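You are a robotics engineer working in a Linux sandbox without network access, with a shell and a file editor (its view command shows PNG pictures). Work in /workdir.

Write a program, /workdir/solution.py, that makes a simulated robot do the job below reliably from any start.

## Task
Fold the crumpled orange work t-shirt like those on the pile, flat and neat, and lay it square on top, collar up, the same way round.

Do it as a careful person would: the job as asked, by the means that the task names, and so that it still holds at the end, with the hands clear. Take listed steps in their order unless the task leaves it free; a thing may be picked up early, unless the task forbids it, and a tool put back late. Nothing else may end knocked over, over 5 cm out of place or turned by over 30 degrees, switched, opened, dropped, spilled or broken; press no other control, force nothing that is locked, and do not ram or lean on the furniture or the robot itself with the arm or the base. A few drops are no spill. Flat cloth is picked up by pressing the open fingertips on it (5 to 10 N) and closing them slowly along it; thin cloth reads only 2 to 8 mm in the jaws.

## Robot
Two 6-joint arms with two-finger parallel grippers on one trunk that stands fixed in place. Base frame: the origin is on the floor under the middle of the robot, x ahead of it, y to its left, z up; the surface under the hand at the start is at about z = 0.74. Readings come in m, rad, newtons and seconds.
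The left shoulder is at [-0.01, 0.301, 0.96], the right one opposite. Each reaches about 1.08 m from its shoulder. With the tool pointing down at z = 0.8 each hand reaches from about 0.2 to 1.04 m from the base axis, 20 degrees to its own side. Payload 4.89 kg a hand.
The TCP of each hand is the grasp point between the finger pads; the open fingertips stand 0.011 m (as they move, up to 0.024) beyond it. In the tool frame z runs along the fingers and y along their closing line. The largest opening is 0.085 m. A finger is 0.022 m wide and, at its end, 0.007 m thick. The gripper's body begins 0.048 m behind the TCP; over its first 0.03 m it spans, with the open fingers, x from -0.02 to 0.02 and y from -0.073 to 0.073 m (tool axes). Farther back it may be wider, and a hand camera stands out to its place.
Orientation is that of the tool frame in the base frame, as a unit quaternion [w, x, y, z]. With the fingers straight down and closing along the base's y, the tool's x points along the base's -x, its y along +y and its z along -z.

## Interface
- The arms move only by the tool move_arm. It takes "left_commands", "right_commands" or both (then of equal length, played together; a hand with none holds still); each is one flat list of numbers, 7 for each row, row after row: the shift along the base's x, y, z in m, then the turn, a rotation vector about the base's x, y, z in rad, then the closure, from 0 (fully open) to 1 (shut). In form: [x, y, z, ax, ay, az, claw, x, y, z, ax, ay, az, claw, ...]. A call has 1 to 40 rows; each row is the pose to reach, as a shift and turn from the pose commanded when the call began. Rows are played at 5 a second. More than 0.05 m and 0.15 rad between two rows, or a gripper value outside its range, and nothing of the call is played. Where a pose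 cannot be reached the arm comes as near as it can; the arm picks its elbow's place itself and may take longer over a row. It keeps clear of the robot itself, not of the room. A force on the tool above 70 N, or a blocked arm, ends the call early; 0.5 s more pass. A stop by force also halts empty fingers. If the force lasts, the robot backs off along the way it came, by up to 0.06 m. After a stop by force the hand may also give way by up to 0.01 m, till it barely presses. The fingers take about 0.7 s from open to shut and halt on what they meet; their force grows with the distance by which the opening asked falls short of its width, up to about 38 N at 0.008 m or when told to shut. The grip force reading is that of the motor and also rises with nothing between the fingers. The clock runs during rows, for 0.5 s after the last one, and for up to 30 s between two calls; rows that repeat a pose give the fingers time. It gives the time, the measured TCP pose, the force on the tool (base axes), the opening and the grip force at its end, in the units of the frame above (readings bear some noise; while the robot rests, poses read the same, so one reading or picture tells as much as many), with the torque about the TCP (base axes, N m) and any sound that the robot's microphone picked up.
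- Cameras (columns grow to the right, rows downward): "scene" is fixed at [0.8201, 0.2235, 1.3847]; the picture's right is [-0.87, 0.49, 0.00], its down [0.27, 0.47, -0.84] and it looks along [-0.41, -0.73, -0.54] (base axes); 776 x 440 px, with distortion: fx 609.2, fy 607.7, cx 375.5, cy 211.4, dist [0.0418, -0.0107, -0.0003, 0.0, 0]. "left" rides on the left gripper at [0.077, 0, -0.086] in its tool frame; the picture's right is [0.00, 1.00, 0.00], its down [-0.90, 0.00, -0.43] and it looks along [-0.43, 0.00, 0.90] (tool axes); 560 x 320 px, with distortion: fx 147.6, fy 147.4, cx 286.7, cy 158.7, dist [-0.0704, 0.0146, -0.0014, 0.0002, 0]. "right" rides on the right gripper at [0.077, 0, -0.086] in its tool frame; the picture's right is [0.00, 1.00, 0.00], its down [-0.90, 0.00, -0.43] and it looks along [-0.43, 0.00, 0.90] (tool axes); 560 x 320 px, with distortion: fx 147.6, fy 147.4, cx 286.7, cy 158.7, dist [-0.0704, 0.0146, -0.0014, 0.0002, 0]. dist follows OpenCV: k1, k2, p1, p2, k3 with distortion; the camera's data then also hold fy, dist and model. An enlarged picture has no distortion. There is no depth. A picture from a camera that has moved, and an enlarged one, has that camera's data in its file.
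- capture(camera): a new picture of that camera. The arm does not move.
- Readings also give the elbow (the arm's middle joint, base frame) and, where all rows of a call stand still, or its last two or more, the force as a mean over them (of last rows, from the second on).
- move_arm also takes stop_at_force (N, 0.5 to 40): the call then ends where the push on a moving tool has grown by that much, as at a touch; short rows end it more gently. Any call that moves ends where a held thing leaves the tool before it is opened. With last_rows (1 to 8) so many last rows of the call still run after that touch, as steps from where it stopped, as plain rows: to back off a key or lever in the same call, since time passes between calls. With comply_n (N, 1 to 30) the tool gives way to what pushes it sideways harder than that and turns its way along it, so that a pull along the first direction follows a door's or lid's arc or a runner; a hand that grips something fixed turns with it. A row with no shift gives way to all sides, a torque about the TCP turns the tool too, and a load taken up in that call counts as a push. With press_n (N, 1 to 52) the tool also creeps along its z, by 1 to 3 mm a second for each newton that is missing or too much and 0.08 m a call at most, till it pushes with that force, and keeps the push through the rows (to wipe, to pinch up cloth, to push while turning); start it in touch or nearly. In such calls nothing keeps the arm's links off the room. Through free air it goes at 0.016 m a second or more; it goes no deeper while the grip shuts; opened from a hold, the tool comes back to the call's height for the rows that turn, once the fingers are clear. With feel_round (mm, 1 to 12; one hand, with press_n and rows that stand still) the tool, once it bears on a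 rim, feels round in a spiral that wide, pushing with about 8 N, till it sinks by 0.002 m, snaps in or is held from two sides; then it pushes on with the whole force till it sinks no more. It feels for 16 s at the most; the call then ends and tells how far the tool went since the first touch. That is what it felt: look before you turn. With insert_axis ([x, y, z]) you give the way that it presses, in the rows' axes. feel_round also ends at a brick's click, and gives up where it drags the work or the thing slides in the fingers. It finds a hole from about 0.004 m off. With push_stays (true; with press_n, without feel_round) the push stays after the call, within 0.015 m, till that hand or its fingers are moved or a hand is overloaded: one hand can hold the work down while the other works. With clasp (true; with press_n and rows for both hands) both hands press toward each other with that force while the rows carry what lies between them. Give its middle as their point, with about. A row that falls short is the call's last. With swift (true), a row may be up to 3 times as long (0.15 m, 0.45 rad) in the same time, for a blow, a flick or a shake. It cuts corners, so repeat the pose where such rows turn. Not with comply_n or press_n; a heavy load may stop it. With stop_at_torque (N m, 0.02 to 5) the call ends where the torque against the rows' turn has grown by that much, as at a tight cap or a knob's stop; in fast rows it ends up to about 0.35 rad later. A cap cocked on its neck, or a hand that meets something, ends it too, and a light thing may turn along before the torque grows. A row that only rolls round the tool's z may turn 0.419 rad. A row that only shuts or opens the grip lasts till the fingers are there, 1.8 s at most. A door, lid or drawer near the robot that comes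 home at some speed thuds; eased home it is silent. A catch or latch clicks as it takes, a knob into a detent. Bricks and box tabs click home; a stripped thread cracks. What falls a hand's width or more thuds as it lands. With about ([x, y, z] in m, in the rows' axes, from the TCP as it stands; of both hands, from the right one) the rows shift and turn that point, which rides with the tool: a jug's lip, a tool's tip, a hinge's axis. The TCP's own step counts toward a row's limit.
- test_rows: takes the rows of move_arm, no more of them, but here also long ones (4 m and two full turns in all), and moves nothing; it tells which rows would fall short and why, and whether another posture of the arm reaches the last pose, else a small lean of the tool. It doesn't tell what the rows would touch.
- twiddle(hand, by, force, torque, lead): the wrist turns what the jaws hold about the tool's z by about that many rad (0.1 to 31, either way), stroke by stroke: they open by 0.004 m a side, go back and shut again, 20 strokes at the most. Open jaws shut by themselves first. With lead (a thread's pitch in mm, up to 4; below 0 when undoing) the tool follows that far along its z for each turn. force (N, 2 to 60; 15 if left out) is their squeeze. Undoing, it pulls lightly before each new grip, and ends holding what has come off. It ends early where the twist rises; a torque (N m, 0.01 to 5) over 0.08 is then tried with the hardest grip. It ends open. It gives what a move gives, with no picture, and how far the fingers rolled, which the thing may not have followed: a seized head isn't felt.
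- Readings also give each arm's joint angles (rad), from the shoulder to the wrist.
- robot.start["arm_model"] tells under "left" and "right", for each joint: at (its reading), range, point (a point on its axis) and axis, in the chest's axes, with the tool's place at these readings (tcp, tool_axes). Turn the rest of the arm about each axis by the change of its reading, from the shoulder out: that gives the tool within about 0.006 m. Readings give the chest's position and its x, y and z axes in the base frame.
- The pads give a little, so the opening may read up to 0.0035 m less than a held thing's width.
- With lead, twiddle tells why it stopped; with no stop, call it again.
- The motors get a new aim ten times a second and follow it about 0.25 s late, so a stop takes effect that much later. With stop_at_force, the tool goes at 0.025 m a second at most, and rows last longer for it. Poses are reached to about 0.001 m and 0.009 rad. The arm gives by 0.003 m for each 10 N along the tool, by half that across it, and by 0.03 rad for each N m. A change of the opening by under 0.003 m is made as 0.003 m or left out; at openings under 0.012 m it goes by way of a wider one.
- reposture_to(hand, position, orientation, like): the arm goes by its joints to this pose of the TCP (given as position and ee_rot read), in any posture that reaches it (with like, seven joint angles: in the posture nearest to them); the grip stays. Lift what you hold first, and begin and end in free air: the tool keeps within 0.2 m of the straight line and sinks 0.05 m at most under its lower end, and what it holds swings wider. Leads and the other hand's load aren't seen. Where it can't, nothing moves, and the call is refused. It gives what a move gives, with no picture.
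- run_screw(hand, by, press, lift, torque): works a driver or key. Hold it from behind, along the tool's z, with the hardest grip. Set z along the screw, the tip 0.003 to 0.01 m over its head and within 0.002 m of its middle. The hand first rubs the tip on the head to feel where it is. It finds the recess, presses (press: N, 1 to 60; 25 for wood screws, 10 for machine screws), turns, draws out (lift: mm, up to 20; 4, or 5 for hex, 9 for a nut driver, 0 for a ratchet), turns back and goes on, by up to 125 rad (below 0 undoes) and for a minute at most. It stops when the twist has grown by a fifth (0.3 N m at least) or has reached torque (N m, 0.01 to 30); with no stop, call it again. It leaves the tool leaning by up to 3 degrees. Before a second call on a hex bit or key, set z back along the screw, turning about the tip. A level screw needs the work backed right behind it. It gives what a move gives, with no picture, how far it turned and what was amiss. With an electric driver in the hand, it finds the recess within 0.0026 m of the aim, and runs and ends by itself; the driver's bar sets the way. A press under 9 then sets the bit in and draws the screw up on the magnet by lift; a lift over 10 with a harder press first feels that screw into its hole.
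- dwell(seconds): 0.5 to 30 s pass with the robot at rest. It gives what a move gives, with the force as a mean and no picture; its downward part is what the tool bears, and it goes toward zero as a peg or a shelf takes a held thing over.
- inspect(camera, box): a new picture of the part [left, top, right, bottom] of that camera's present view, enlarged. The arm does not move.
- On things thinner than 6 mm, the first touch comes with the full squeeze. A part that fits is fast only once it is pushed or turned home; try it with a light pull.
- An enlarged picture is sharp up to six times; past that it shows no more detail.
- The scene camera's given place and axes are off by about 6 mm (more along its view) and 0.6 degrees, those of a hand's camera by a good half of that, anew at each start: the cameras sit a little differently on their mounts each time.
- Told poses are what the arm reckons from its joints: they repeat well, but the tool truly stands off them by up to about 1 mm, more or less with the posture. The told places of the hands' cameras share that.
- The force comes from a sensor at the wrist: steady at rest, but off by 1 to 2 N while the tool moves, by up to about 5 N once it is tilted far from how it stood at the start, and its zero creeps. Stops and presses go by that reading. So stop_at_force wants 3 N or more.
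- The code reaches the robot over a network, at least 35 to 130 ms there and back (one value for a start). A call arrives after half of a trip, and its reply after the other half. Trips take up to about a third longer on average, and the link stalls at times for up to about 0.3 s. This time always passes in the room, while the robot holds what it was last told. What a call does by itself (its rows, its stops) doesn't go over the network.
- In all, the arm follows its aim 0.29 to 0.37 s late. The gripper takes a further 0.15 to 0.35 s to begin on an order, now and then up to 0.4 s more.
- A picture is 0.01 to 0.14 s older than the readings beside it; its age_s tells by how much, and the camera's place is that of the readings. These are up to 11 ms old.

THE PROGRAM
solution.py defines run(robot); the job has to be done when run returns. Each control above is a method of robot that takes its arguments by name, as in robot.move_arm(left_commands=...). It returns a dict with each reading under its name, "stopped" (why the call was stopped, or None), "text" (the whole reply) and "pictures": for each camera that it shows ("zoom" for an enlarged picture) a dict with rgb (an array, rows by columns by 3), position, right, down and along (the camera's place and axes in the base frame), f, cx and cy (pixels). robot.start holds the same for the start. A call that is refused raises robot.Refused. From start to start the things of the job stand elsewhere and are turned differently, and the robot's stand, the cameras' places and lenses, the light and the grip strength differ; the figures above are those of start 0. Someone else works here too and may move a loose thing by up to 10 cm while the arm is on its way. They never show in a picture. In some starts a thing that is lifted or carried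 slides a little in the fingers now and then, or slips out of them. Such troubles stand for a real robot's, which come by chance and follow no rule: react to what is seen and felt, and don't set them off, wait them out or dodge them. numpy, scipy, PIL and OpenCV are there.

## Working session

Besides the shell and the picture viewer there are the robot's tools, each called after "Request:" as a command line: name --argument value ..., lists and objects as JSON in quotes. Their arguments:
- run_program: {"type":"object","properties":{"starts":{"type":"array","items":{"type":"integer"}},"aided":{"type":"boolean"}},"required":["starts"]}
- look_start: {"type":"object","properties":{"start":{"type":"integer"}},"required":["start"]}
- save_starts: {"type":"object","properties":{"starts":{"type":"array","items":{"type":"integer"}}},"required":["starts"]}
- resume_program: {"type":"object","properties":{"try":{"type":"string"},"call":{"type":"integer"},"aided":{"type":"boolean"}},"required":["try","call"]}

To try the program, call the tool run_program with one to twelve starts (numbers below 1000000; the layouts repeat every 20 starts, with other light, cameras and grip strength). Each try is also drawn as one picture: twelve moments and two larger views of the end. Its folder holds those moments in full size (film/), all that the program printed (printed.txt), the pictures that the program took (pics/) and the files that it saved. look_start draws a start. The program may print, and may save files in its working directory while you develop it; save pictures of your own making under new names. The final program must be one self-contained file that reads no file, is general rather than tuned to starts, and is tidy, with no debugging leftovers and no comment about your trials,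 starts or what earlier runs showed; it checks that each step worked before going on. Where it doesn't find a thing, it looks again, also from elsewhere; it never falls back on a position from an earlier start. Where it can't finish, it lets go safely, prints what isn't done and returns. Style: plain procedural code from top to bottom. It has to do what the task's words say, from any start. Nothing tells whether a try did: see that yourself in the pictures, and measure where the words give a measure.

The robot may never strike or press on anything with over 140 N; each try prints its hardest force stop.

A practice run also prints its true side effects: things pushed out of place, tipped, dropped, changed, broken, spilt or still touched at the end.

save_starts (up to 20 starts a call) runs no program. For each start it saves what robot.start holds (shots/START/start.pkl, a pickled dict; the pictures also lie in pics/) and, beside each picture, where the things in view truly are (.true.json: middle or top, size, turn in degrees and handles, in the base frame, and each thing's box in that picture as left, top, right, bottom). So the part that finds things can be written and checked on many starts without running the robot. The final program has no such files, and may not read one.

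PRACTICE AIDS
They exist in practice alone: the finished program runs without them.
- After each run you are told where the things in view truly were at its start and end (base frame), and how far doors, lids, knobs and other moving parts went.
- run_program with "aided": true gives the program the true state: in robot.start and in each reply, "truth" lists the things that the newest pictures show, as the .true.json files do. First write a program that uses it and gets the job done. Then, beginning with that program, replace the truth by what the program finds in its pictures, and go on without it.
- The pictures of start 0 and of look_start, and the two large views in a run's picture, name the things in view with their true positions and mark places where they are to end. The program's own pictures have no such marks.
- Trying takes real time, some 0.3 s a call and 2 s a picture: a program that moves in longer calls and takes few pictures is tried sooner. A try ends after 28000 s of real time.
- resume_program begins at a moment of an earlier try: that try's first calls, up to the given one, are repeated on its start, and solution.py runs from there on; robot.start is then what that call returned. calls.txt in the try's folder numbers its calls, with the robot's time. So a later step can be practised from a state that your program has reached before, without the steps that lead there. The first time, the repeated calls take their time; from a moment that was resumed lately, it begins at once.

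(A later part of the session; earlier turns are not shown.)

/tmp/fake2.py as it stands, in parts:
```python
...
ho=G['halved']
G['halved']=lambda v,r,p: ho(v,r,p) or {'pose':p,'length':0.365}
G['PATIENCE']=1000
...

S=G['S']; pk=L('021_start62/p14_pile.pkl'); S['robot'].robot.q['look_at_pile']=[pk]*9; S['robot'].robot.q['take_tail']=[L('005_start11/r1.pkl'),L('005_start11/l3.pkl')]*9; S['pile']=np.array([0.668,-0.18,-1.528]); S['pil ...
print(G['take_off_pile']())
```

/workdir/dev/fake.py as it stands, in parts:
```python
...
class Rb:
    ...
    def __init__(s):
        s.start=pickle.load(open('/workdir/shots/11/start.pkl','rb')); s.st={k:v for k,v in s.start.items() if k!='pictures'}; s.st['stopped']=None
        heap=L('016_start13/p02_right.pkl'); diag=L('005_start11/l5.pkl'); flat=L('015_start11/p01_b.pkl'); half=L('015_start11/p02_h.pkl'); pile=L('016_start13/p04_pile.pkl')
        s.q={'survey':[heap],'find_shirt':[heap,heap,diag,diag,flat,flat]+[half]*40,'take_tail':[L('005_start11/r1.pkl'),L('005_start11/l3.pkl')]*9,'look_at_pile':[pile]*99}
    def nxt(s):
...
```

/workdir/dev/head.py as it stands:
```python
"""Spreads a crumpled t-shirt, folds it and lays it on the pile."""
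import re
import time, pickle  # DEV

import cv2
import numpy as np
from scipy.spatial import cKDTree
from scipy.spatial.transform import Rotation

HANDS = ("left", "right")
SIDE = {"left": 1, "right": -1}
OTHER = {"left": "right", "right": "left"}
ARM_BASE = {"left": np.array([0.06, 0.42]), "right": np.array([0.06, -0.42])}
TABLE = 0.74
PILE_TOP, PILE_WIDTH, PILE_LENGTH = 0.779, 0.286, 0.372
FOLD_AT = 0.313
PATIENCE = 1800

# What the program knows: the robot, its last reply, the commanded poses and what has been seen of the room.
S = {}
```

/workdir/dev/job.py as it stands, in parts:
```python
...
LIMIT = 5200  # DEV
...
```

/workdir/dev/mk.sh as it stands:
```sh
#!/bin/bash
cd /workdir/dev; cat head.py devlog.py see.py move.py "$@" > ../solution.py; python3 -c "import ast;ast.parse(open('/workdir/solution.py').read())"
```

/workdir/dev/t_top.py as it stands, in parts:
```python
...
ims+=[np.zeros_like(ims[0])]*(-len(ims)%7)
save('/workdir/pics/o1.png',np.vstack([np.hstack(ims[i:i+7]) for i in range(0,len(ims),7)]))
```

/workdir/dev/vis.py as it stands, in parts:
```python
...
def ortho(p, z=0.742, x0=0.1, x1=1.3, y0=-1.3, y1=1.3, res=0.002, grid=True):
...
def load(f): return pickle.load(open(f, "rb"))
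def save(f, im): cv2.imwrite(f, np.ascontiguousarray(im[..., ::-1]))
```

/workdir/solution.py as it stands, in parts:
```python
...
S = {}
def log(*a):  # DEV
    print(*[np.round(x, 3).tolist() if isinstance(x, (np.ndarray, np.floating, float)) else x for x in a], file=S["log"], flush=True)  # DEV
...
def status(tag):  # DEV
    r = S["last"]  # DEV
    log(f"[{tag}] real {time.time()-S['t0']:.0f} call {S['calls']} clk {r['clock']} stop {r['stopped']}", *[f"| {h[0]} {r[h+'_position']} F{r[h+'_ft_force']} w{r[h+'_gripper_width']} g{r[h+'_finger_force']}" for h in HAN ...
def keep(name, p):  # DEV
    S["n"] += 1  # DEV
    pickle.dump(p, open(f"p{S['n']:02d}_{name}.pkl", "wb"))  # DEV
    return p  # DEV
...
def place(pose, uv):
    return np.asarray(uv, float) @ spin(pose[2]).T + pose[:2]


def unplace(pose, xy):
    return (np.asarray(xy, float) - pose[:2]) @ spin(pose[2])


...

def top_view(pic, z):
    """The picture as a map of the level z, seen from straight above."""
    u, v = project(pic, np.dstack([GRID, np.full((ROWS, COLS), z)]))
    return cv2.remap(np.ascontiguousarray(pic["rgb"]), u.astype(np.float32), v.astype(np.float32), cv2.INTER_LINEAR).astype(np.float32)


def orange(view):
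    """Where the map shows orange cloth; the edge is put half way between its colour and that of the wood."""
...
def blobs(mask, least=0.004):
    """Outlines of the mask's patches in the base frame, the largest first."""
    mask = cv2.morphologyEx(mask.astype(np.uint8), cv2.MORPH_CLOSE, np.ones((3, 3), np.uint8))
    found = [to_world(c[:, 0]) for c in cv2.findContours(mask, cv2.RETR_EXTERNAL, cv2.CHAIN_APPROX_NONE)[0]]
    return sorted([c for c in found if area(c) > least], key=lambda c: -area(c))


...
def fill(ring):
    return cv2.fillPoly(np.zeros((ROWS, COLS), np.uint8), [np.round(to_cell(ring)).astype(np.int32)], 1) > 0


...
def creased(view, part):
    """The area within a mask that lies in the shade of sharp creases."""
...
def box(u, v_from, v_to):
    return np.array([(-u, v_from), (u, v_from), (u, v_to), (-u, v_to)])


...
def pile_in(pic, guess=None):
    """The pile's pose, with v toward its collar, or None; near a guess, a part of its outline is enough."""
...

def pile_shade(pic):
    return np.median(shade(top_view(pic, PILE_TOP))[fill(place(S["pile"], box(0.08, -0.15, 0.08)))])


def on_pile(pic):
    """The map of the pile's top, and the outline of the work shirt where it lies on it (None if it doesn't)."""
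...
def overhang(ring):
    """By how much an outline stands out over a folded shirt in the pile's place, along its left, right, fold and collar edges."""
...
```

```bash
cd /workdir/dev; cat > t_diff.py <<'EOF'
import glob,re,os,pickle,sys
from vis import *
G={}; exec(open('/workdir/solution.py').read(),G); S=G['S']; S['n']=0; G['log']=lambda *a:0
O={}; exec(open('/workdir/runs/022_start80/solution.py').read(),O); O['S']=S; O['log']=lambda *a:0
for d in sorted(sum([glob.glob(f'/workdir/runs/{a}*') for a in sys.argv[1].split(',')],[])):
    L=open(d+'/log.txt').read(); fs=sorted(glob.glob(d+'/p[0-9]*_*.pkl'))
    pic=load([f for f in fs if 'survey' in f][-1]); S['pile']=G['pile_in'](pic); S['front'],S['end'],S['bin']=G['room_in'](pic)
    for m in re.finditer(r'fit (\d+) \[.*?\] score (\S+) area (\S+) print \S+ sides (.*)',L):
        if float(m[3])<0.17: continue
        view,rings=G['cloth_in'](load(glob.glob(d+f'/p{int(m[1]):02d}_*.pkl')[0])); ring=rings[0]
        fit=G['fit_shirt'](ring); a=O['clean_sides'](fit,ring); b=G['clean_sides'](fit,ring)
        if a!=b: print(d[-11:],m[1],m[2],m[3],a,'->',b)
    for m in re.finditer(r'take (\[.*?\]) (\[.*?\]) (\S+) (\S+) (.*)',L):
        for h,p in zip(('left','right'),(m[1],m[2])):
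            p=np.array(eval(p))
            if (p-S['bin']).min()>-0.2:
                a=O['pinch_pose'](h,p,float(m[3])); b=G['pinch_pose'](h,p,float(m[3]))
                print('  near bin',d[-11:],h,p,np.round(S['bin'],3),a[1],round(a[2],3),'->',b[1],round(b[2],3),np.round(b[0].apply([0,0,1]),2))
    for m in re.finditer(r'spot (\w+) (\[.*?\])',L):
        p=np.array(eval(m[2])); h=m[1]
        if (p-S['bin']).min()>-0.2:
            a=O['pinch_pose'](h,p); b=G['pinch_pose'](h,p)
            print('  spot near bin',d[-11:],h,p,np.round(S['bin'],3),a[1],round(a[2],3),np.round(a[0].apply([0,0,1]),2),'->',b[1],round(b[2],3),np.round(b[0].apply([0,0,1]),2))
EOF
time python3 t_diff.py 020,021,022
```

```text
020_start40 11 1.935 0.319 [1, -1] -> [1]
  near bin 020_start40 left [0.642 0.068] [0.758 0.102] 90 0 -> 90 0 [ 0.  0. -1.]
  near bin 020_start45 left [0.428 0.584] [0.62  0.672] 90 0 -> 90 0 [ 0.  0. -1.]
  near bin 020_start45 left [0.468 0.492] [0.62  0.672] 90 0 -> 90 0 [ 0.  0. -1.]
  near bin 020_start45 left [0.456 0.492] [0.62  0.672] 90 0 -> 90 0 [ 0.  0. -1.]
  spot near bin 020_start52 left [0.63  0.213] [0.712 0.348] 90 0 [ 0.  0. -1.] -> 90 0 [ 0.  0. -1.]
  spot near bin 021_start60 right [ 0.633 -0.035] [0.774 0.112] 90 0 [ 0.  0. -1.] -> 90 0 [ 0.  0. -1.]
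  spot near bin 021_start60 left [0.69  0.148] [0.774 0.112] 75 0.0 [ 0.04  0.17 -0.98] -> 30 0 [ 0.  0. -1.]
  spot near bin 021_start60 left [0.67  0.335] [0.774 0.112] 90 0 [ 0.  0. -1.] -> 90 0 [ 0.  0. -1.]
  near bin 021_start64 left [0.432 0.686] [0.604 0.76 ] 90 0 -> 90 0 [ 0.  0. -1.]
021_start66 7 0.81 0.21 [1, -1] -> []
  near bin 021_start66 left [0.42 0.48] [0.606 0.568] 90 0 -> 90 0 [ 0.  0. -1.]
  near bin 021_start66 left [0.482 0.38 ] [0.606 0.568] 90 0 -> 90 0 [ 0.  0. -1.]
  near bin 021_start66 left [0.434 0.37 ] [0.606 0.568] 90 0 -> 90 0 [ 0.  0. -1.]
021_start73 7 0.937 0.233 [1, -1] -> []
  spot near bin 021_start73 left [0.83  0.446] [0.702 0.644] 90 0 [ 0.  0. -1.] -> 90 0 [ 0.  0. -1.]
  spot near bin 021_start79 left [0.883 0.194] [0.868 0.312] 90 0 [ 0.  0. -1.] -> 90 0 [ 0.  0. -1.]
022_start80 22 2.0 0.314 [1, -1] -> [1]
  near bin 022_start80 left [ 0.724 -0.078] [0.764 0.094] 90 0 -> 90 0 [ 0.  0. -1.]
  near bin 022_start80 left [0.635 0.06 ] [0.764 0.094] 90 0 -> 90 0 [ 0.  0. -1.]
  near bin 022_start80 left [0.625 0.06 ] [0.764 0.094] 90 0 -> 90 0 [ 0.  0. -1.]
  spot near bin 022_start80 left [0.692 0.28 ] [0.764 0.094] 60 0 [ 0.13  0.22 -0.97] -> 15 0 [ 0.  0. -1.]
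  spot near bin 022_start80 left [0.713 0.123] [0.764 0.094] 75 0 [ 0.11  0.41 -0.91] -> 30 0 [ 0.15  0.09 -0.98]
  spot near bin 022_start80 left [0.713 0.123] [0.764 0.094] 75 0 [ 0.11  0.41 -0.91] -> 30 0 [ 0.15  0.09 -0.98]
022_start81 5 0.789 0.22 [1] -> []
  near bin 022_start85 left [0.444 0.488] [0.622 0.658] 90 0 -> 90 0 [ 0.  0. -1.]
  near bin 022_start85 left [0.436 0.492] [0.622 0.658] 90 0 -> 90 0 [ 0.  0. -1.]
022_start87 7 0.948 0.23 [1, -1] -> []
  near bin 022_start87 left [0.482 0.466] [0.668 0.622] 90 0 -> 90 0 [ 0.  0. -1.]
  near bin 022_start90 left [0.734 0.436] [0.908 0.55 ] 90 0 -> 90 0 [ 0.  0. -1.]
  spot near bin 022_start92 left [0.867 0.198] [0.708 0.342] 90 0 [ 0.  0. -1.] -> 90 0 [ 0.  0. -1.]
  near bin 022_start99 left [0.72  0.177] [0.854 0.288] 90 0 -> 90 0 [ 0.  0. -1.]
  near bin 022_start99 left [0.71  0.178] [0.854 0.288] 90 0 -> 90 0 [ 0.  0. -1.]
real	3m31.368s
user	4m51.256s
sys	0m6.848s
```

```bash
cd /workdir/dev; sed -i "s/{'pose':p,'length':0.365}/{'pose':p,'length':0.365,'flaw':0.5}/" /tmp/fake2.py; cat > clean.sh <<'EOF'
#!/bin/bash
cd /workdir/dev; cat head.py see.py move.py job.py | grep -v "# DEV" | python3 -c "
import sys,re
s=sys.stdin.read(); s=re.sub(r'\n{4,}','\n\n\n',s); s=re.sub(r'(?<!\n)\n\n(# -{20})',r'\n\n\n\1',s); sys.stdout.write(s.rstrip()+'\n')" > ../solution.py
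python3 -m pyflakes ../solution.py 2>/dev/null; python3 -c "import ast;ast.parse(open('/workdir/solution.py').read())"; wc -l ../solution.py; grep -n "log(\|status(\|keep(\|truth\|pickle\|open(\|LIMIT\|time\." ../solution.py
EOF
chmod +x clean.sh; ./clean.sh; sed "s/S\['robot'\].robot.q/S['robot'].q/g" /tmp/fake2.py > /tmp/fake3.py; time python3 /tmp/fake3.py; python3 - <<'EOF'
import ast,re
s=open('/workdir/solution.py').read(); t=ast.parse(s)
for n in t.body:
    names=[n.name] if isinstance(n,ast.FunctionDef) else [x.id for a in getattr(n,'targets',[]) for x in ast.walk(a) if isinstance(x,ast.Name)]
    for k in names:
        if len(re.findall(r'\b'+k+r'\b',s))<2: print('unused',k)
print(max(len(l) for l in s.splitlines()), sum(len(l)>140 for l in s.splitlines()))
EOF
```

```text
1033 ../solution.py
169 10
Traceback (most recent call last):
  File "/tmp/fake3.py", line 41, in <module>
    G['run'](Rb())
    ~~~~~~~~^^^^^^
  File "<string>", line 1026, in run
  File "<string>", line 1018, in fold_shirt
  File "<string>", line 758, in unravel
  File "<string>", line 739, in take_tail
  File "<string>", line 618, in look
  File "/tmp/fake3.py", line 34, in capture
    try: return {'pictures':{camera:s.nxt()}}
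                                    ~~~~~^^
  File "/tmp/fake3.py", line 16, in nxt
    return s.q[f.f_code.co_name].pop(0) if f else None
           ~~~~~~~~~~~~~~~~~~~~~~~~~^^^
IndexError: pop from empty list

real	0m28.139s
user	0m34.004s
sys	0m2.126s
```

```bash
cd /workdir/dev; sed -i "s/\]\*9,'look_at_pile'/]*99,'look_at_pile'/" /tmp/fake3.py; python3 - <<'EOF'
s=open('/tmp/fake3.py').read()
s=s.replace("G['PATIENCE']=1000","""G['PATIENCE']=700
def tr(n):
    f=G[n]
    def g(*a,**k):
        r=f(*a,**k); print(n,'->',str(r)[:70].replace('\\n',' '),round(G['S']['last']['clock'])); return r
    G[n]=g
for n in 'survey unravel spread fold_in_half fold_onto_pile pat_down stack take_off_pile return_pile faults'.split(): tr(n)""")
open('/tmp/fake3.py','w').write(s)
EOF
time python3 /tmp/fake3.py
```

```text
survey -> True 3
unravel -> True 69
spread -> True 95
fold_in_half -> None 126
unravel -> True 200
fold_in_half -> None 230
unravel -> True 303
unravel -> True 353
unravel -> True 402
unravel -> True 478
unravel -> True 527
unravel -> True 576
unravel -> True 652
unravel -> True 702
Not done: the shirt is not folded.
take_off_pile -> True 728
True
real	0m23.843s
user	0m28.516s
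sys	0m1.814s
```

```bash
cd /workdir/dev; sed -i "s/^G\['halved'\]=.*/G['halved']=lambda v,r,p: dict(ho(v,r,p) or {'pose':p,'length':0.365},flaw=0.5)/" /tmp/fake3.py; python3 /tmp/fake3.py; python3 - <<'EOF'
import sys; sys.path.insert(0,'/workdir/dev')
from vis import *
G={}; exec(open('/workdir/solution.py').read(),G); S=G['S']
S['pile']=np.array([0.623,-0.228,-1.537]); S['pile shade']=0.209
print(G['faults'](*G['on_pile'](load('/workdir/runs/022_start80/p27_pile.pkl')),0.004))
S['pile']=np.array([0.577,-0.268,-1.543]); S['pile shade']=0.21
print(G['faults'](*G['on_pile'](load('/workdir/runs/022_start81/p30_pile.pkl')),0.0))
EOF
sed -n '/^def faults/,/^def begin/p' ../solution.py; sed -n '/^def stack/,$p' ../solution.py
```

```text
survey -> True 3
unravel -> True 69
spread -> True 95
fold_in_half -> {'pose': array([ 0.41507728,  0.25542982, -1.60878896]), 'length': np. 126
fold_onto_pile -> True 189
pat_down -> None 207
faults -> ['it is not on the pile'] 211
return_pile -> True 212
stack -> ['it is not on the pile'] 212
Not done: it is not on the pile.
take_off_pile -> True 237
True
[]
['it is creased', 'its collar is out of shape']
def faults(view, ring, margin):
    """What is amiss with the shirt on the pile, or comes within this margin of being so."""
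    if ring is None:
        return ["it is not on the pile"]
    edges = overhang(ring)
    level = np.array([np.median(edge) for edge in edges]) - [0, 0, 0, 0.004]
    u, v = unplace(S["pile"], ring).T
    farthest = np.array([-u.min(), u.max(), -v.min(), v.max()]) - np.repeat([PILE_WIDTH, PILE_LENGTH], 2) / 2
    inner = cv2.erode(fill(ring).astype(np.uint8), np.ones((9, 9), np.uint8)) > 0
    chest, shoulders = [inner & fill(place(S["pile"], part)) for part in (box(0.115, -0.16, 0.07), box(0.15, 0.07, 0.2))]
    if min(chest.sum(), shoulders.sum()) < 1000:
        return ["it does not cover the pile"]
    letters = unplace(S["pile"], lettering(view, chest))
    tips = [(v - (np.abs(u - at) > 0.045)).argmax() for at in (-0.07, 0.07)]
    checks = {"its size is off": np.abs(level.reshape(2, 2).sum(1)).max() > 0.024 - margin,
              "its edges are off the pile's": max(np.abs(level).max(), farthest.max() - 0.002) > 0.023 - margin,
              "it is not square": min(edge.min() for edge in edges) < -0.03,
              "something sticks out": (farthest - level).max() > 0.015 - margin / 2,
              "it is creased": creased(view, chest) > 6e-4 - margin / 20 or creased(view, shoulders) > 9e-4 - margin / 20,
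              "its collar is out of shape": abs(np.ptp(u[tips]) - 0.15) > 0.023 - 2 * margin or np.ptp(v[tips]) > 0.018,
              "its collar is not in the middle": abs(u[tips].mean() - (level[1] - level[0]) / 2) > 0.025 - margin,
              "its front does not show": len(letters) * RES ** 2 < 7e-4 or abs(letters[:, 0].mean()) > 0.04 - margin}
    return [fault for fault, found in checks.items() if found]


# ---------------------------------------------------------------- moving

def begin(robot):
def stack(half, margin):
    """Draws the pile within reach of both hands, folds the doubled shirt onto it and pushes it back; gives what is amiss."""
    if not find_pile():
        return ["the pile was not found"]
    S.setdefault("home", S["pile"].copy())
    if pile_stand() > S["pile"][1] + 0.01:
        push_pile(np.array([S["home"][0], pile_stand()]))
        find_pile()
    for _ in range(2):
        half = half and look_at_half(half["pose"], 1.5)
        laid = half and fold_onto_pile(half)
        set_down()
        if laid:
            pat_down()
            break
    amiss = faults(*on_pile(look_at_pile()), margin)
    if not return_pile():
        amiss.append("the pile is not in its place")
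    return amiss


def take_off_pile():
    """Gathers an edge of the shirt on the pile and lays the shirt out on the table; tells whether it lay there and came away."""
    for spot, turn in (((-0.15, 0.08), 90), ((0.15, 0.08), 90), ((0, -0.2), 0), ((-0.15, -0.12), 90), ((0, 0.1), 0)):
        ring = on_pile(look_at_pile())[1]
        if ring is None:
            return False
        part = blobs(fill(ring) & fill(place(S["pile"], FOLDED)), 0)[0]
        if take_spot("right", inset(part, place(S["pile"], spot), 0.022), turn, PILE_TOP + 0.008, 0.1):
            go({"right": [raised("right", 1.0)]})
            set_down()
            return True
    return False


def fold_shirt():
    """Works on the shirt, one step after each look, till it lies neatly on the pile; gives what is amiss in the end."""
    unravels = spreads = misses = 0
    while S["last"]["clock"] < PATIENCE:
        set_down()
        view, ring = find_shirt()
        if ring is None:
            if not take_off_pile():
                return ["the shirt is not folded, and it was not found or could not be picked up"]
            continue
        fit = fit_shirt(ring)
        front_up = len(lettering(view, fill(ring) & fill(on_table(fit, box(0.12, 0.4, 0.56))))) * RES ** 2 > 4e-4
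        sides = clean_sides(fit, ring) if spreads < 5 and area(ring) > (0.22 if spreads else 0.17) else []
        if lies_flat(fit, ring) and front_up and misses < 2:
            line = take_line(*fold_spots(fit, ring))
            unravels, spreads, misses = 0, 0, 0 if line else misses + 1
            half = line and fold_in_half(line)
            if half:
                amiss = stack(half, 0.004 if S["last"]["clock"] < PATIENCE / 2 else 0.0)
                if not amiss or S["last"]["clock"] > PATIENCE - 500:
                    return amiss
                take_off_pile()
        elif sides:
            spread(fit, ring, sides[0])
            spreads, misses = spreads + 1, 0
        else:
            if np.ptp(ring, axis=0).max() < 0.36 and misses % 2 == 0:
                done = unravel(take_heap(ring), 2, bunched=True)
            else:
                done = unravel(take_end(ring, max(0, unravels - 1) + misses), 1 if unravels % 3 and not spreads else 2)
            unravels, spreads, misses = (unravels + 1, 0, 0) if done else (0, 0, misses + 1)
    return ["the shirt is not folded"]


def run(robot):
    begin(robot)
    try:
        amiss = fold_shirt() if survey() else ["the pile was not found"]
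    except robot.Refused as refusal:
        amiss = [f"a move was refused ({refusal})"]
        for h in HANDS:
            adopt_pose(h)
    set_down()
    go({h: parked(h) for h in HANDS})
    print("Not done: " + "; ".join(amiss) + "." if amiss else "The shirt lies folded on the pile.")
```

```bash
cd /workdir; cp solution.py dev/solution_v6.py; for f in see move job; do cp dev/$f.py dev/${f}_v6.py; done
```

```text
(no output)
```

Request:
run_program --starts '[100,101,102,103,104,105,106,107,108,109,110,111]'

```text
start 100: the program ran to its end; ended at 955 s after 331 calls; force stops 0; side effects: none; picture: runs/023_start100/film.png
truly, at the start (base frame, m): orange work t-shirt middle [0.573, -0.493, 0.781], its own corners (two of the hem, then the upper outer ends) [[0.433, -0.467, 0.742], [0.571, -0.475, 0.741], [0.497, -0.58, 0.743], [0.494, -0.423, 0.741]], the middle of its top edge [0.713, -0.484, 0.749], 13% lying open
truly, at the end (base frame, m): orange work t-shirt middle [0.62, -0.922, 0.789], its own corners (two of the hem, then the upper outer ends) [[0.759, -0.88, 0.79], [0.76, -0.969, 0.781], [0.664, -0.875, 0.789], [0.682, -0.952, 0.78]], the middle of its top edge [0.806, -0.918, 0.777], 30% lying open
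The shirt lies folded on the pile.

start 101: the program ran to its end; ended at 500 s after 184 calls; force stops 0; side effects: none; picture: runs/023_start101/film.png
truly, at the start (base frame, m): orange work t-shirt middle [0.497, 0.231, 0.781], its own corners (two of the hem, then the upper outer ends) [[0.357, 0.261, 0.742], [0.495, 0.249, 0.741], [0.419, 0.146, 0.743], [0.42, 0.303, 0.741]], the middle of its top edge [0.637, 0.236, 0.749], 13% lying open; folded orange t-shirt middle [0.57, -0.274, 0.769], turned -89.0 degrees; folded orange t-shirt middle [0.576, -0.282, 0.749], turned -91.0 degrees
truly, at the end (base frame, m): orange work t-shirt middle [0.57, -0.278, 0.79], its own corners (two of the hem, then the upper outer ends) [[0.714, -0.225, 0.781], [0.692, -0.365, 0.79], [0.614, -0.254, 0.788], [0.637, -0.341, 0.78]], the middle of its top edge [0.752, -0.271, 0.78], 29% lying open
The shirt lies folded on the pile.

start 102: the program ran to its end; ended at 1136 s after 390 calls; force stops 0; side effects: none; picture: runs/023_start102/film.png
truly, at the start (base frame, m): orange work t-shirt middle [0.621, 0.05, 0.781], its own corners (two of the hem, then the upper outer ends) [[0.488, 0.1, 0.742], [0.622, 0.069, 0.741], [0.532, -0.023, 0.743], [0.556, 0.132, 0.741]], the middle of its top edge [0.761, 0.035, 0.749], 13% lying open; folded orange t-shirt middle [0.67, -0.474, 0.769], turned -89.0 degrees; folded orange t-shirt middle [0.676, -0.482, 0.749], turned -91.0 degrees
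truly, at the end (base frame, m): orange work t-shirt middle [0.671, -0.488, 0.789], its own corners (two of the hem, then the upper outer ends) [[0.812, -0.434, 0.781], [0.808, -0.531, 0.781], [0.725, -0.44, 0.789], [0.73, -0.537, 0.78]], the middle of its top edge [0.856, -0.482, 0.781], 29% lying open
The shirt lies folded on the pile.

start 103: the program ran to its end; ended at 635 s after 230 calls; force stops 0; side effects: none; picture: runs/023_start103/film.png
truly, at the start (base frame, m): orange work t-shirt middle [0.454, -0.062, 0.781], its own corners (two of the hem, then the upper outer ends) [[0.33, 0.01, 0.742], [0.458, -0.044, 0.741], [0.353, -0.118, 0.743], [0.403, 0.03, 0.741]], the middle of its top edge [0.589, -0.101, 0.749], 13% lying open; folded orange t-shirt middle [0.47, -0.574, 0.769], turned -89.0 degrees
truly, at the end (base frame, m): orange work t-shirt middle [0.472, -0.575, 0.789], its own corners (two of the hem, then the upper outer ends) [[0.608, -0.501, 0.781], [0.599, -0.601, 0.781], [0.52, -0.528, 0.791], [0.536, -0.601, 0.78]], the middle of its top edge [0.658, -0.568, 0.781], 30% lying open; folded orange t-shirt middle [0.472, -0.572, 0.769], turned -85.0 degrees; folded orange t-shirt middle [0.477, -0.567, 0.749], turned -88.0 degrees
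The shirt lies folded on the pile.

start 104: the program ran to its end; ended at 690 s after 246 calls; force stops 0; side effects: none; picture: runs/023_start104/film.png
truly, at the start (base frame, m): orange work t-shirt middle [0.47, 0.252, 0.781], its own corners (two of the hem, then the upper outer ends) [[0.327, 0.253, 0.742], [0.465, 0.27, 0.741], [0.411, 0.153, 0.743], [0.38, 0.307, 0.741]], the middle of its top edge [0.606, 0.285, 0.749], 13% lying open; folded orange t-shirt middle [0.47, -0.274, 0.769], turned -89.0 degrees; folded orange t-shirt middle [0.476, -0.282, 0.749], turned -91.0 degrees
truly, at the end (base frame, m): orange work t-shirt middle [0.456, -0.274, 0.79], its own corners (two of the hem, then the upper outer ends) [[0.593, -0.215, 0.781], [0.572, -0.33, 0.785], [0.506, -0.251, 0.799], [0.51, -0.315, 0.78]], the middle of its top edge [0.641, -0.274, 0.781], 29% lying open
The shirt lies folded on the pile.

start 105: the program ran to its end; ended at 908 s after 313 calls; force stops 0; side effects: none; picture: runs/023_start105/film.png
truly, at the start (base frame, m): orange work t-shirt middle [0.405, 0.129, 0.781], its own corners (two of the hem, then the upper outer ends) [[0.263, 0.114, 0.742], [0.398, 0.146, 0.741], [0.357, 0.024, 0.743], [0.31, 0.174, 0.741]], the middle of its top edge [0.537, 0.178, 0.749], 13% lying open; folded orange t-shirt middle [0.47, -0.374, 0.769], turned -89.0 degrees; folded orange t-shirt middle [0.476, -0.382, 0.749], turned -91.0 degrees
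truly, at the end (base frame, m): orange work t-shirt middle [0.446, -0.38, 0.789], its own corners (two of the hem, then the upper outer ends) [[0.578, -0.329, 0.781], [0.568, -0.417, 0.781], [0.495, -0.349, 0.794], [0.509, -0.426, 0.78]], the middle of its top edge [0.628, -0.368, 0.781], 30% lying open
The shirt lies folded on the pile.

start 106: the program ran to its end; ended at 683 s after 250 calls; force stops 0; side effects: none; picture: runs/023_start106/film.png
truly, at the start (base frame, m): orange work t-shirt middle [0.478, 0.052, 0.781], its own corners (two of the hem, then the upper outer ends) [[0.354, 0.123, 0.742], [0.482, 0.07, 0.741], [0.378, -0.005, 0.743], [0.426, 0.144, 0.741]], the middle of its top edge [0.613, 0.015, 0.749], 13% lying open; folded orange t-shirt middle [0.47, -0.474, 0.769], turned -89.0 degrees; folded orange t-shirt middle [0.476, -0.482, 0.749], turned -91.0 degrees
truly, at the end (base frame, m): orange work t-shirt middle [0.452, -0.467, 0.791], its own corners (two of the hem, then the upper outer ends) [[0.553, -0.408, 0.79], [0.58, -0.482, 0.781], [0.51, -0.417, 0.791], [0.489, -0.475, 0.78]], the middle of its top edge [0.641, -0.453, 0.781], 30% lying open; folded orange t-shirt middle [0.473, -0.47, 0.769], turned -85.0 degrees; folded orange t-shirt middle [0.479, -0.464, 0.749], turned -87.0 degrees
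The shirt lies folded on the pile.

start 107: the program ran to its end; ended at 332 s after 116 calls; force stops 0; side effects: none; picture: runs/023_start107/film.png
truly, at the start (base frame, m): orange work t-shirt middle [0.494, 0.105, 0.781], its own corners (two of the hem, then the upper outer ends) [[0.365, 0.167, 0.742], [0.497, 0.123, 0.741], [0.398, 0.041, 0.743], [0.436, 0.193, 0.741]], the middle of its top edge [0.632, 0.077, 0.749], 13% lying open; folded orange t-shirt middle [0.52, -0.424, 0.769], turned -89.0 degrees
truly, at the end (base frame, m): orange work t-shirt middle [0.512, -0.435, 0.789], its own corners (two of the hem, then the upper outer ends) [[0.65, -0.407, 0.781], [0.664, -0.49, 0.781], [0.545, -0.393, 0.789], [0.57, -0.484, 0.78]], the middle of its top edge [0.696, -0.411, 0.783], 29% lying open; folded orange t-shirt middle [0.523, -0.426, 0.769], turned -84.0 degrees
The shirt lies folded on the pile.

start 108: the program ran to its end; ended at 947 s after 342 calls; force stops 0; side effects: none; picture: runs/023_start108/film.png
truly, at the start (base frame, m): orange work t-shirt middle [0.718, 0.117, 0.781], its own corners (two of the hem, then the upper outer ends) [[0.581, 0.157, 0.742], [0.717, 0.136, 0.741], [0.634, 0.038, 0.743], [0.646, 0.194, 0.741]], the middle of its top edge [0.858, 0.112, 0.749], 13% lying open; folded orange t-shirt middle [0.67, -0.374, 0.769], turned -89.0 degrees; folded orange t-shirt middle [0.676, -0.382, 0.749], turned -91.0 degrees
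truly, at the end (base frame, m): orange work t-shirt middle [0.659, -0.373, 0.79], its own corners (two of the hem, then the upper outer ends) [[0.774, -0.327, 0.785], [0.76, -0.43, 0.799], [0.686, -0.357, 0.784], [0.729, -0.428, 0.782]], the middle of its top edge [0.853, -0.349, 0.781], 30% lying open
The shirt lies folded on the pile.

start 109: the program ran to its end; ended at 380 s after 136 calls; force stops 0; side effects: none; picture: runs/023_start109/film.png
truly, at the start (base frame, m): orange work t-shirt middle [0.664, 0.062, 0.781], its own corners (two of the hem, then the upper outer ends) [[0.545, 0.142, 0.742], [0.669, 0.08, 0.741], [0.559, 0.012, 0.743], [0.619, 0.157, 0.741]], the middle of its top edge [0.796, 0.015, 0.749], 13% lying open; folded orange t-shirt middle [0.67, -0.474, 0.769], turned -89.0 degrees; folded orange t-shirt middle [0.676, -0.482, 0.749], turned -91.0 degrees
truly, at the end (base frame, m): orange work t-shirt middle [0.659, -0.477, 0.789], its own corners (two of the hem, then the upper outer ends) [[0.779, -0.426, 0.781], [0.806, -0.534, 0.781], [0.708, -0.431, 0.787], [0.724, -0.52, 0.78]], the middle of its top edge [0.849, -0.46, 0.781], 30% lying open
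The shirt lies folded on the pile.

start 110: the program ran to its end; ended at 1262 s after 452 calls; force stops 0; side effects: none; picture: runs/023_start110/film.png
truly, at the start (base frame, m): orange work t-shirt middle [0.703, -0.022, 0.781], its own corners (two of the hem, then the upper outer ends) [[0.565, 0.015, 0.742], [0.702, -0.004, 0.741], [0.62, -0.103, 0.743], [0.63, 0.054, 0.741]], the middle of its top edge [0.843, -0.024, 0.749], 13% lying open; folded orange t-shirt middle [0.77, -0.474, 0.769], turned -89.0 degrees; folded orange t-shirt middle [0.776, -0.482, 0.749], turned -91.0 degrees
truly, at the end (base frame, m): orange work t-shirt middle [0.77, -0.479, 0.789], its own corners (two of the hem, then the upper outer ends) [[0.903, -0.437, 0.781], [0.878, -0.526, 0.784], [0.826, -0.435, 0.796], [0.815, -0.525, 0.78]], the middle of its top edge [0.958, -0.464, 0.781], 30% lying open
The shirt lies folded on the pile.

start 111: the program ran to its end; ended at 431 s after 161 calls; force stops 0; side effects: none; picture: runs/023_start111/film.png
truly, at the start (base frame, m): orange work t-shirt middle [0.579, -0.058, 0.781], its own corners (two of the hem, then the upper outer ends) [[0.441, -0.021, 0.742], [0.578, -0.04, 0.741], [0.497, -0.139, 0.743], [0.506, 0.017, 0.741]], the middle of its top edge [0.719, -0.06, 0.749], 13% lying open; folded orange t-shirt middle [0.57, -0.474, 0.769], turned -89.0 degrees; folded orange t-shirt middle [0.576, -0.482, 0.749], turned -91.0 degrees
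truly, at the end (base frame, m): orange work t-shirt middle [0.563, -0.466, 0.789], its own corners (two of the hem, then the upper outer ends) [[0.691, -0.427, 0.781], [0.72, -0.508, 0.781], [0.617, -0.445, 0.787], [0.604, -0.511, 0.78]], the middle of its top edge [0.745, -0.45, 0.781], 30% lying open; folded orange t-shirt middle [0.573, -0.469, 0.769], turned -86.0 degrees
The shirt lies folded on the pile.
```

```bash
cd /workdir/dev; cat > fin.py <<'EOF'
"""fin.py run : last look at the packet before the push back, and the last picture of the try"""
import sys,glob,os,json
from vis import *
from PIL import Image
def pic(f):
    p=json.load(open(f[:-4]+'.json')); p={k:(np.array(v) if isinstance(v,list) else v) for k,v in p.items()}
    p['rgb']=np.array(Image.open(f).convert('RGB')); return p
def zooms(d): return sorted(glob.glob(d+'/pics/*_zoom.png'),key=lambda f:int(os.path.basename(f).split('_')[0]))
if __name__=='__main__':
    ims=[]
    for d in sorted(glob.glob(f'/workdir/runs/{sys.argv[1]}_*')):
        p=pic(zooms(d)[-1]); o=ortho(p,z=0.79,res=0.004,grid=False).astype(float); m=(o[...,0]>1.7*o[...,1])&(o[...,0]>50); r,c=np.nonzero(m)
        cx,cy=1.3-np.median(r)*.004,1.3-np.median(c)*.004; res=0.0009
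        im=ortho(p,z=0.79,x0=cx-res*260,x1=cx+res*261,y0=cy-res*220,y1=cy+res*221,res=res,grid=False)[:520,:440].copy()
        cv2.putText(im,d.split('start')[1],(4,512),0,0.8,(255,255,255),2); ims.append(im)
    ims+=[np.zeros_like(ims[0])]*(-len(ims)%4)
    save('/workdir/pics/o1.png',np.vstack([np.hstack(ims[i:i+4]) for i in range(0,len(ims),4)]))
EOF
python3 fin.py 023
```

```text
(no output)
```

View /workdir/pics/o1.png

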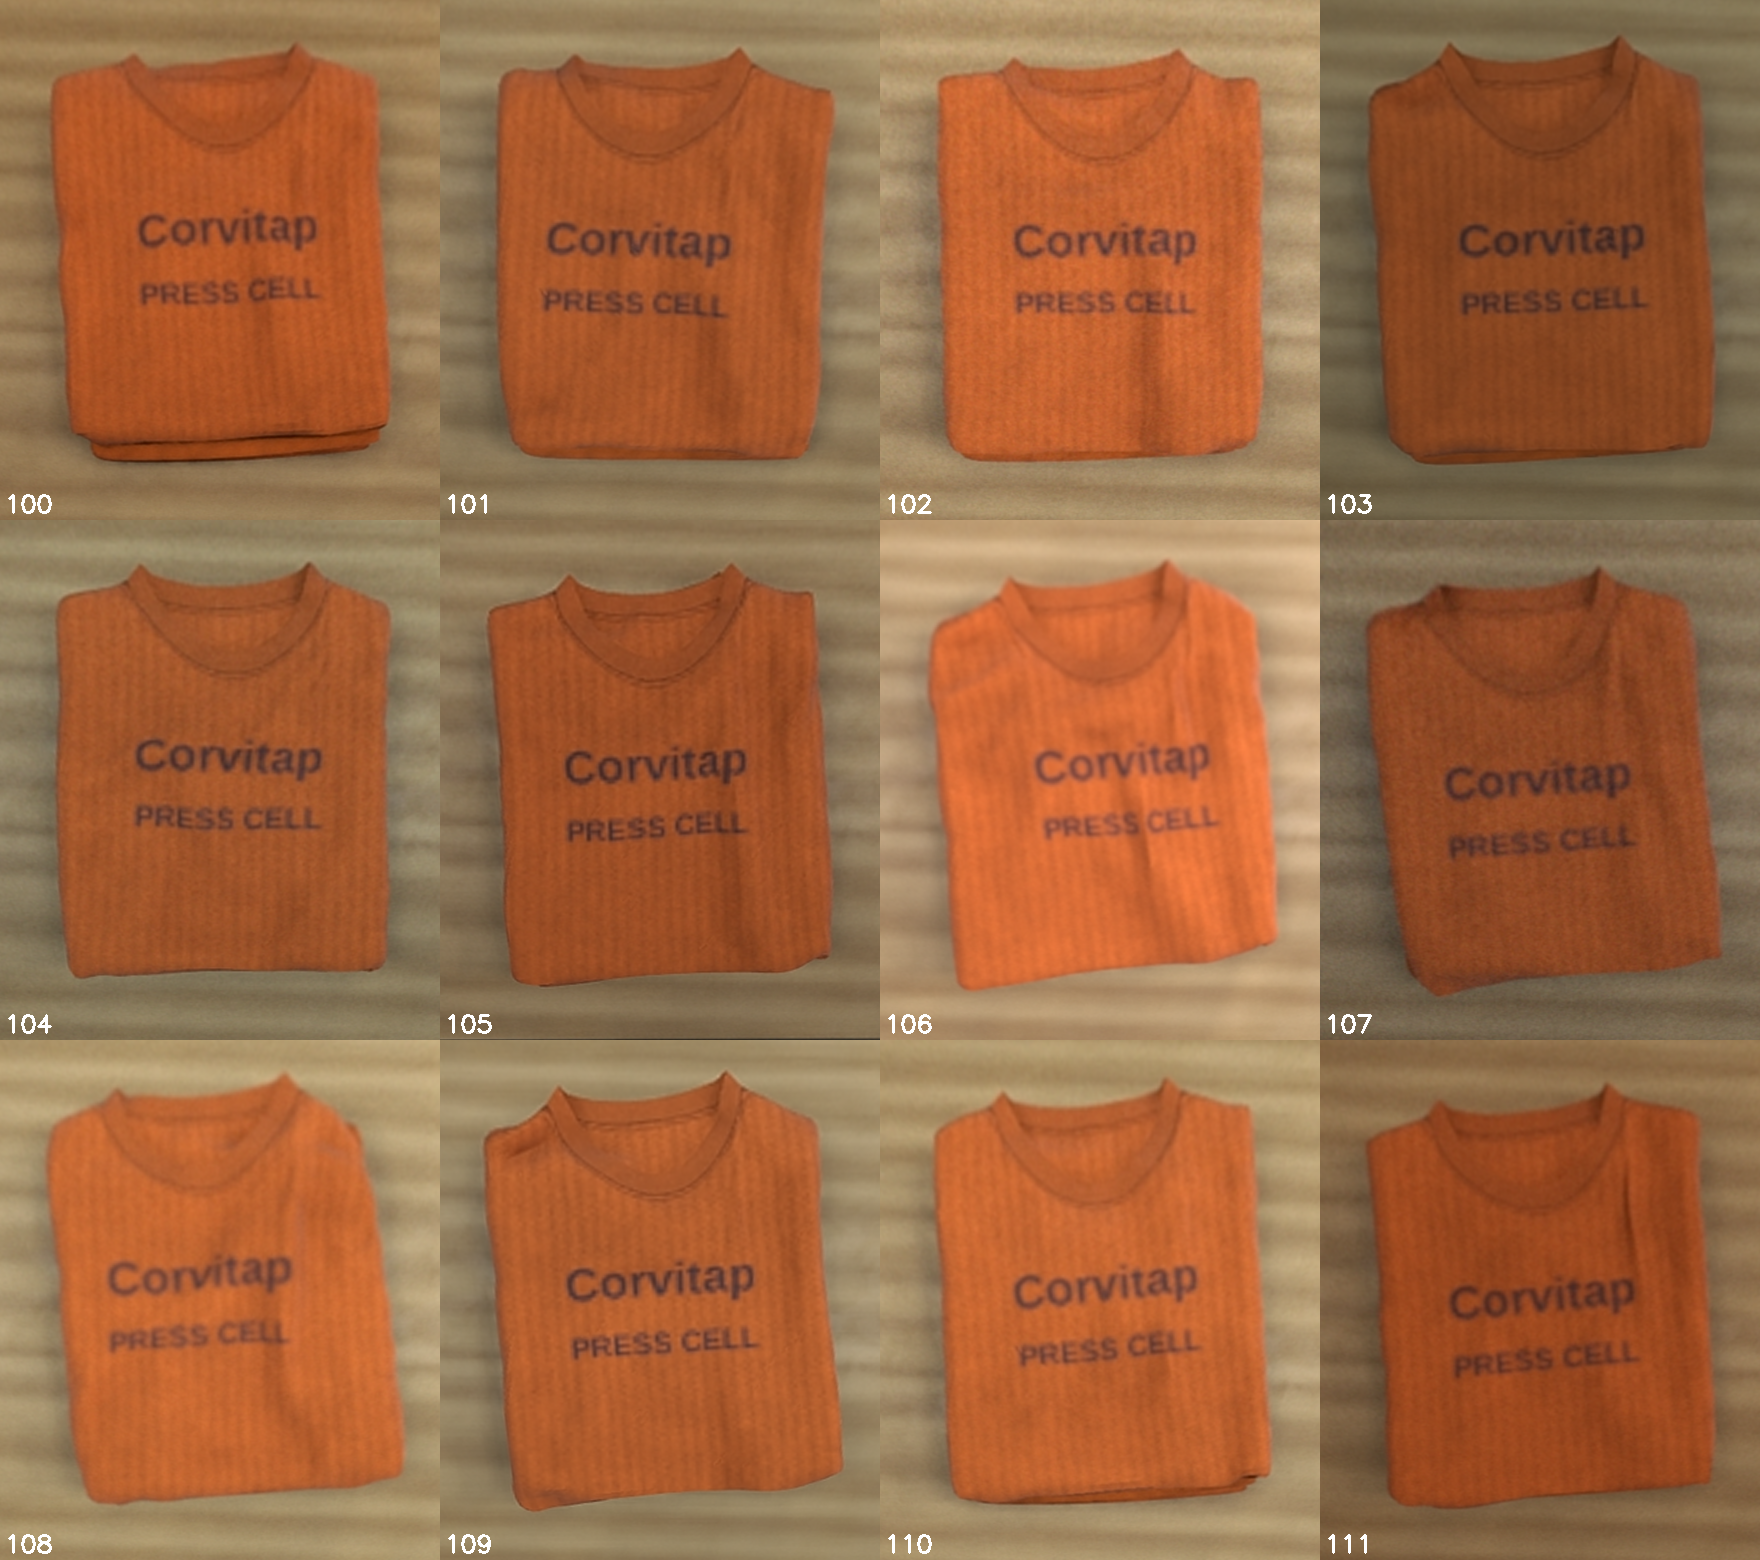

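```bash
cd /workdir/dev; cat > meas.py <<'EOF'
"""meas.py run : replays the pile looks of the last stacking and measures the packet"""
import sys,glob,os
from fin import *
G={}; exec(open('/workdir/solution.py').read(),G); S=G['S']
globals().update({k:G[k] for k in ('pile_in','on_pile','overhang','unplace','place','fill','box','creased','pile_shade','blobs','orange','top_view')})
num=lambda f:int(os.path.basename(f).split('_')[0])
ims=[]
for d in sorted(glob.glob(f'/workdir/runs/{sys.argv[1]}_*')):
    zs=zooms(d); ps=[pic(f) for f in zs]
    # pile looks are taken straight down from z = 1.33
    idx=[i for i,p in enumerate(ps) if abs(p['position'][2]-1.33)<0.012]
    last_half=max(i for i,p in enumerate(ps) if abs(p['position'][2]-1.30)<0.012)
    before=[i for i in idx if i<last_half][-1]; after=[i for i in idx if i>last_half]
    pb=ps[before]; o=blobs(orange(top_view(pb,0.77)),0.07); 
    guess=np.array([pb['position'][0]-0.589*np.tan(np.radians(21))+0.25,pb['position'][1],-1.53])
    S['pile']=pile_in(pb,guess); S['pile shade']=pile_shade(pb)
    view,ring=on_pile(ps[after[0]]); e=overhang(ring); lv=np.array([np.median(x) for x in e])-[0,0,0,0.004]
    u,v=unplace(S['pile'],ring).T; far=np.array([-u.min(),u.max(),-v.min(),v.max()])-np.repeat([.286,.372],2)/2
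    tips=[(v-(np.abs(u-at)>0.045)).argmax() for at in (-0.07,0.07)]
    inner=cv2.erode(fill(ring).astype(np.uint8),np.ones((9,9),np.uint8))>0
    cr=[creased(view,inner&fill(place(S['pile'],b)))*1e4 for b in (box(0.115,-0.16,0.07),box(0.15,0.07,0.2))]
    mm=lambda a:np.round(np.array(a)*1000).astype(int).tolist()
    print(d[-3:],'pile',np.round(S['pile'],3),'edges L,R,fold,collar',mm(lv),'size',mm(lv.reshape(2,2).sum(1)),'far',mm(far),'min',mm([x.min() for x in e]),'stick',mm((far-lv).max()),'collar',mm([u[tips].mean()-(lv[1]-lv[0])/2,np.ptp(u[tips])]),'creases',np.round(cr,1),'looks after',len(after))
    P=S['pile']; res=0.001
    im=ortho(ps[after[0]],z=0.794,x0=P[0]-res*230,x1=P[0]+res*231,y0=P[1]-res*200,y1=P[1]+res*201,res=res,grid=False)[:460,:400].copy()
    for r,col in ((place(P,box(.143,-.186,.186)),(0,0,255)),(ring,(0,255,0))):
        cv2.polylines(im,[np.c_[(P[1]+res*201-r[:,1])/res,(P[0]+res*231-r[:,0])/res].round().astype(np.int32)],True,col)
    cv2.putText(im,d[-3:],(4,454),0,0.7,(255,255,255),2); ims.append(im)
ims+=[np.zeros_like(ims[0])]*(-len(ims)%4)
save('/workdir/pics/o1.png',np.vstack([np.hstack(ims[i:i+4]) for i in range(0,len(ims),4)]))
EOF
python3 meas.py 023; python3 - <<'EOF'
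from PIL import Image
import glob
print(Image.open('/workdir/runs/023_start100/film.png').size, Image.open(sorted(glob.glob('/workdir/runs/023_start100/film/*'))[-1]).size)
EOF
```

```text
100 pile [ 0.62  -0.224 -1.509] edges L,R,fold,collar [4, 3, -19, 10] size [7, -9] far [5, 5, -11, -3] min [-5, 1, -21, 12] stick 8 collar [1, 144] creases [0.2 1. ] looks after 2
101 pile [ 0.579 -0.275 -1.557] edges L,R,fold,collar [2, 1, -11, 9] size [3, -2] far [3, 12, -9, -2] min [-8, -10, -19, 12] stick 11 collar [-4, 144] creases [0.  0.7] looks after 2
102 pile [ 0.672 -0.184 -1.537] edges L,R,fold,collar [-5, 5, -12, 6] size [1, -6] far [-5, 9, -10, -2] min [-7, -2, -20, -5] stick 3 collar [-22, 170] creases [0.2 0.1] looks after 2
103 pile [ 0.469 -0.336 -1.514] edges L,R,fold,collar [8, 5, -8, 13] size [13, 5] far [10, 9, -6, 7] min [2, -1, -17, 16] stick 3 collar [6, 150] creases [0.  1.7] looks after 2
104 pile [ 0.471 -0.276 -1.558] edges L,R,fold,collar [7, 0, -6, 4] size [8, -2] far [8, 5, -3, -8] min [3, -1, -7, 3] stick 4 collar [1, 150] creases [0.  1.2] looks after 2
105 pile [ 0.462 -0.343 -1.514] edges L,R,fold,collar [3, 3, 7, -11] size [6, -4] far [6, 4, 10, -22] min [0, -1, 4, -11] stick 3 collar [-4, 144] creases [0.1 0.2] looks after 2
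106 pile [ 0.468 -0.333 -1.5  ] edges L,R,fold,collar [11, 0, 0, -8] size [10, -8] far [11, 2, 5, -18] min [6, -5, -6, -9] stick 6 collar [1, 139] creases [1.  1.6] looks after 2
107 pile [ 0.512 -0.312 -1.491] edges L,R,fold,collar [0, 5, -3, 2] size [5, -1] far [3, 8, 3, -12] min [-9, 3, -6, 0] stick 6 collar [-4, 142] creases [0.2 4.8] looks after 2
108 pile [ 0.67  -0.18  -1.486] edges L,R,fold,collar [6, 4, -3, 8] size [10, 5] far [7, 6, 0, -3] min [-1, -9, -6, 0] stick 3 collar [-7, 149] creases [0.7 0. ] looks after 2
109 pile [ 0.666 -0.186 -1.506] edges L,R,fold,collar [5, 7, -1, 3] size [13, 2] far [6, 10, 2, -4] min [4, 5, -4, 4] stick 4 collar [-4, 150] creases [0.  0.9] looks after 2
(1280, 1000) (640, 400)Traceback (most recent call last):
  File "/workdir/dev/meas.py", line 16, in <module>
    S['pile']=pile_in(pb,guess); S['pile shade']=pile_shade(pb)
                                                 ~~~~~~~~~~^^^^
  File "<string>", line 315, in pile_shade
  File "<string>", line 33, in place
TypeError: 'NoneType' object is not subscriptable
```

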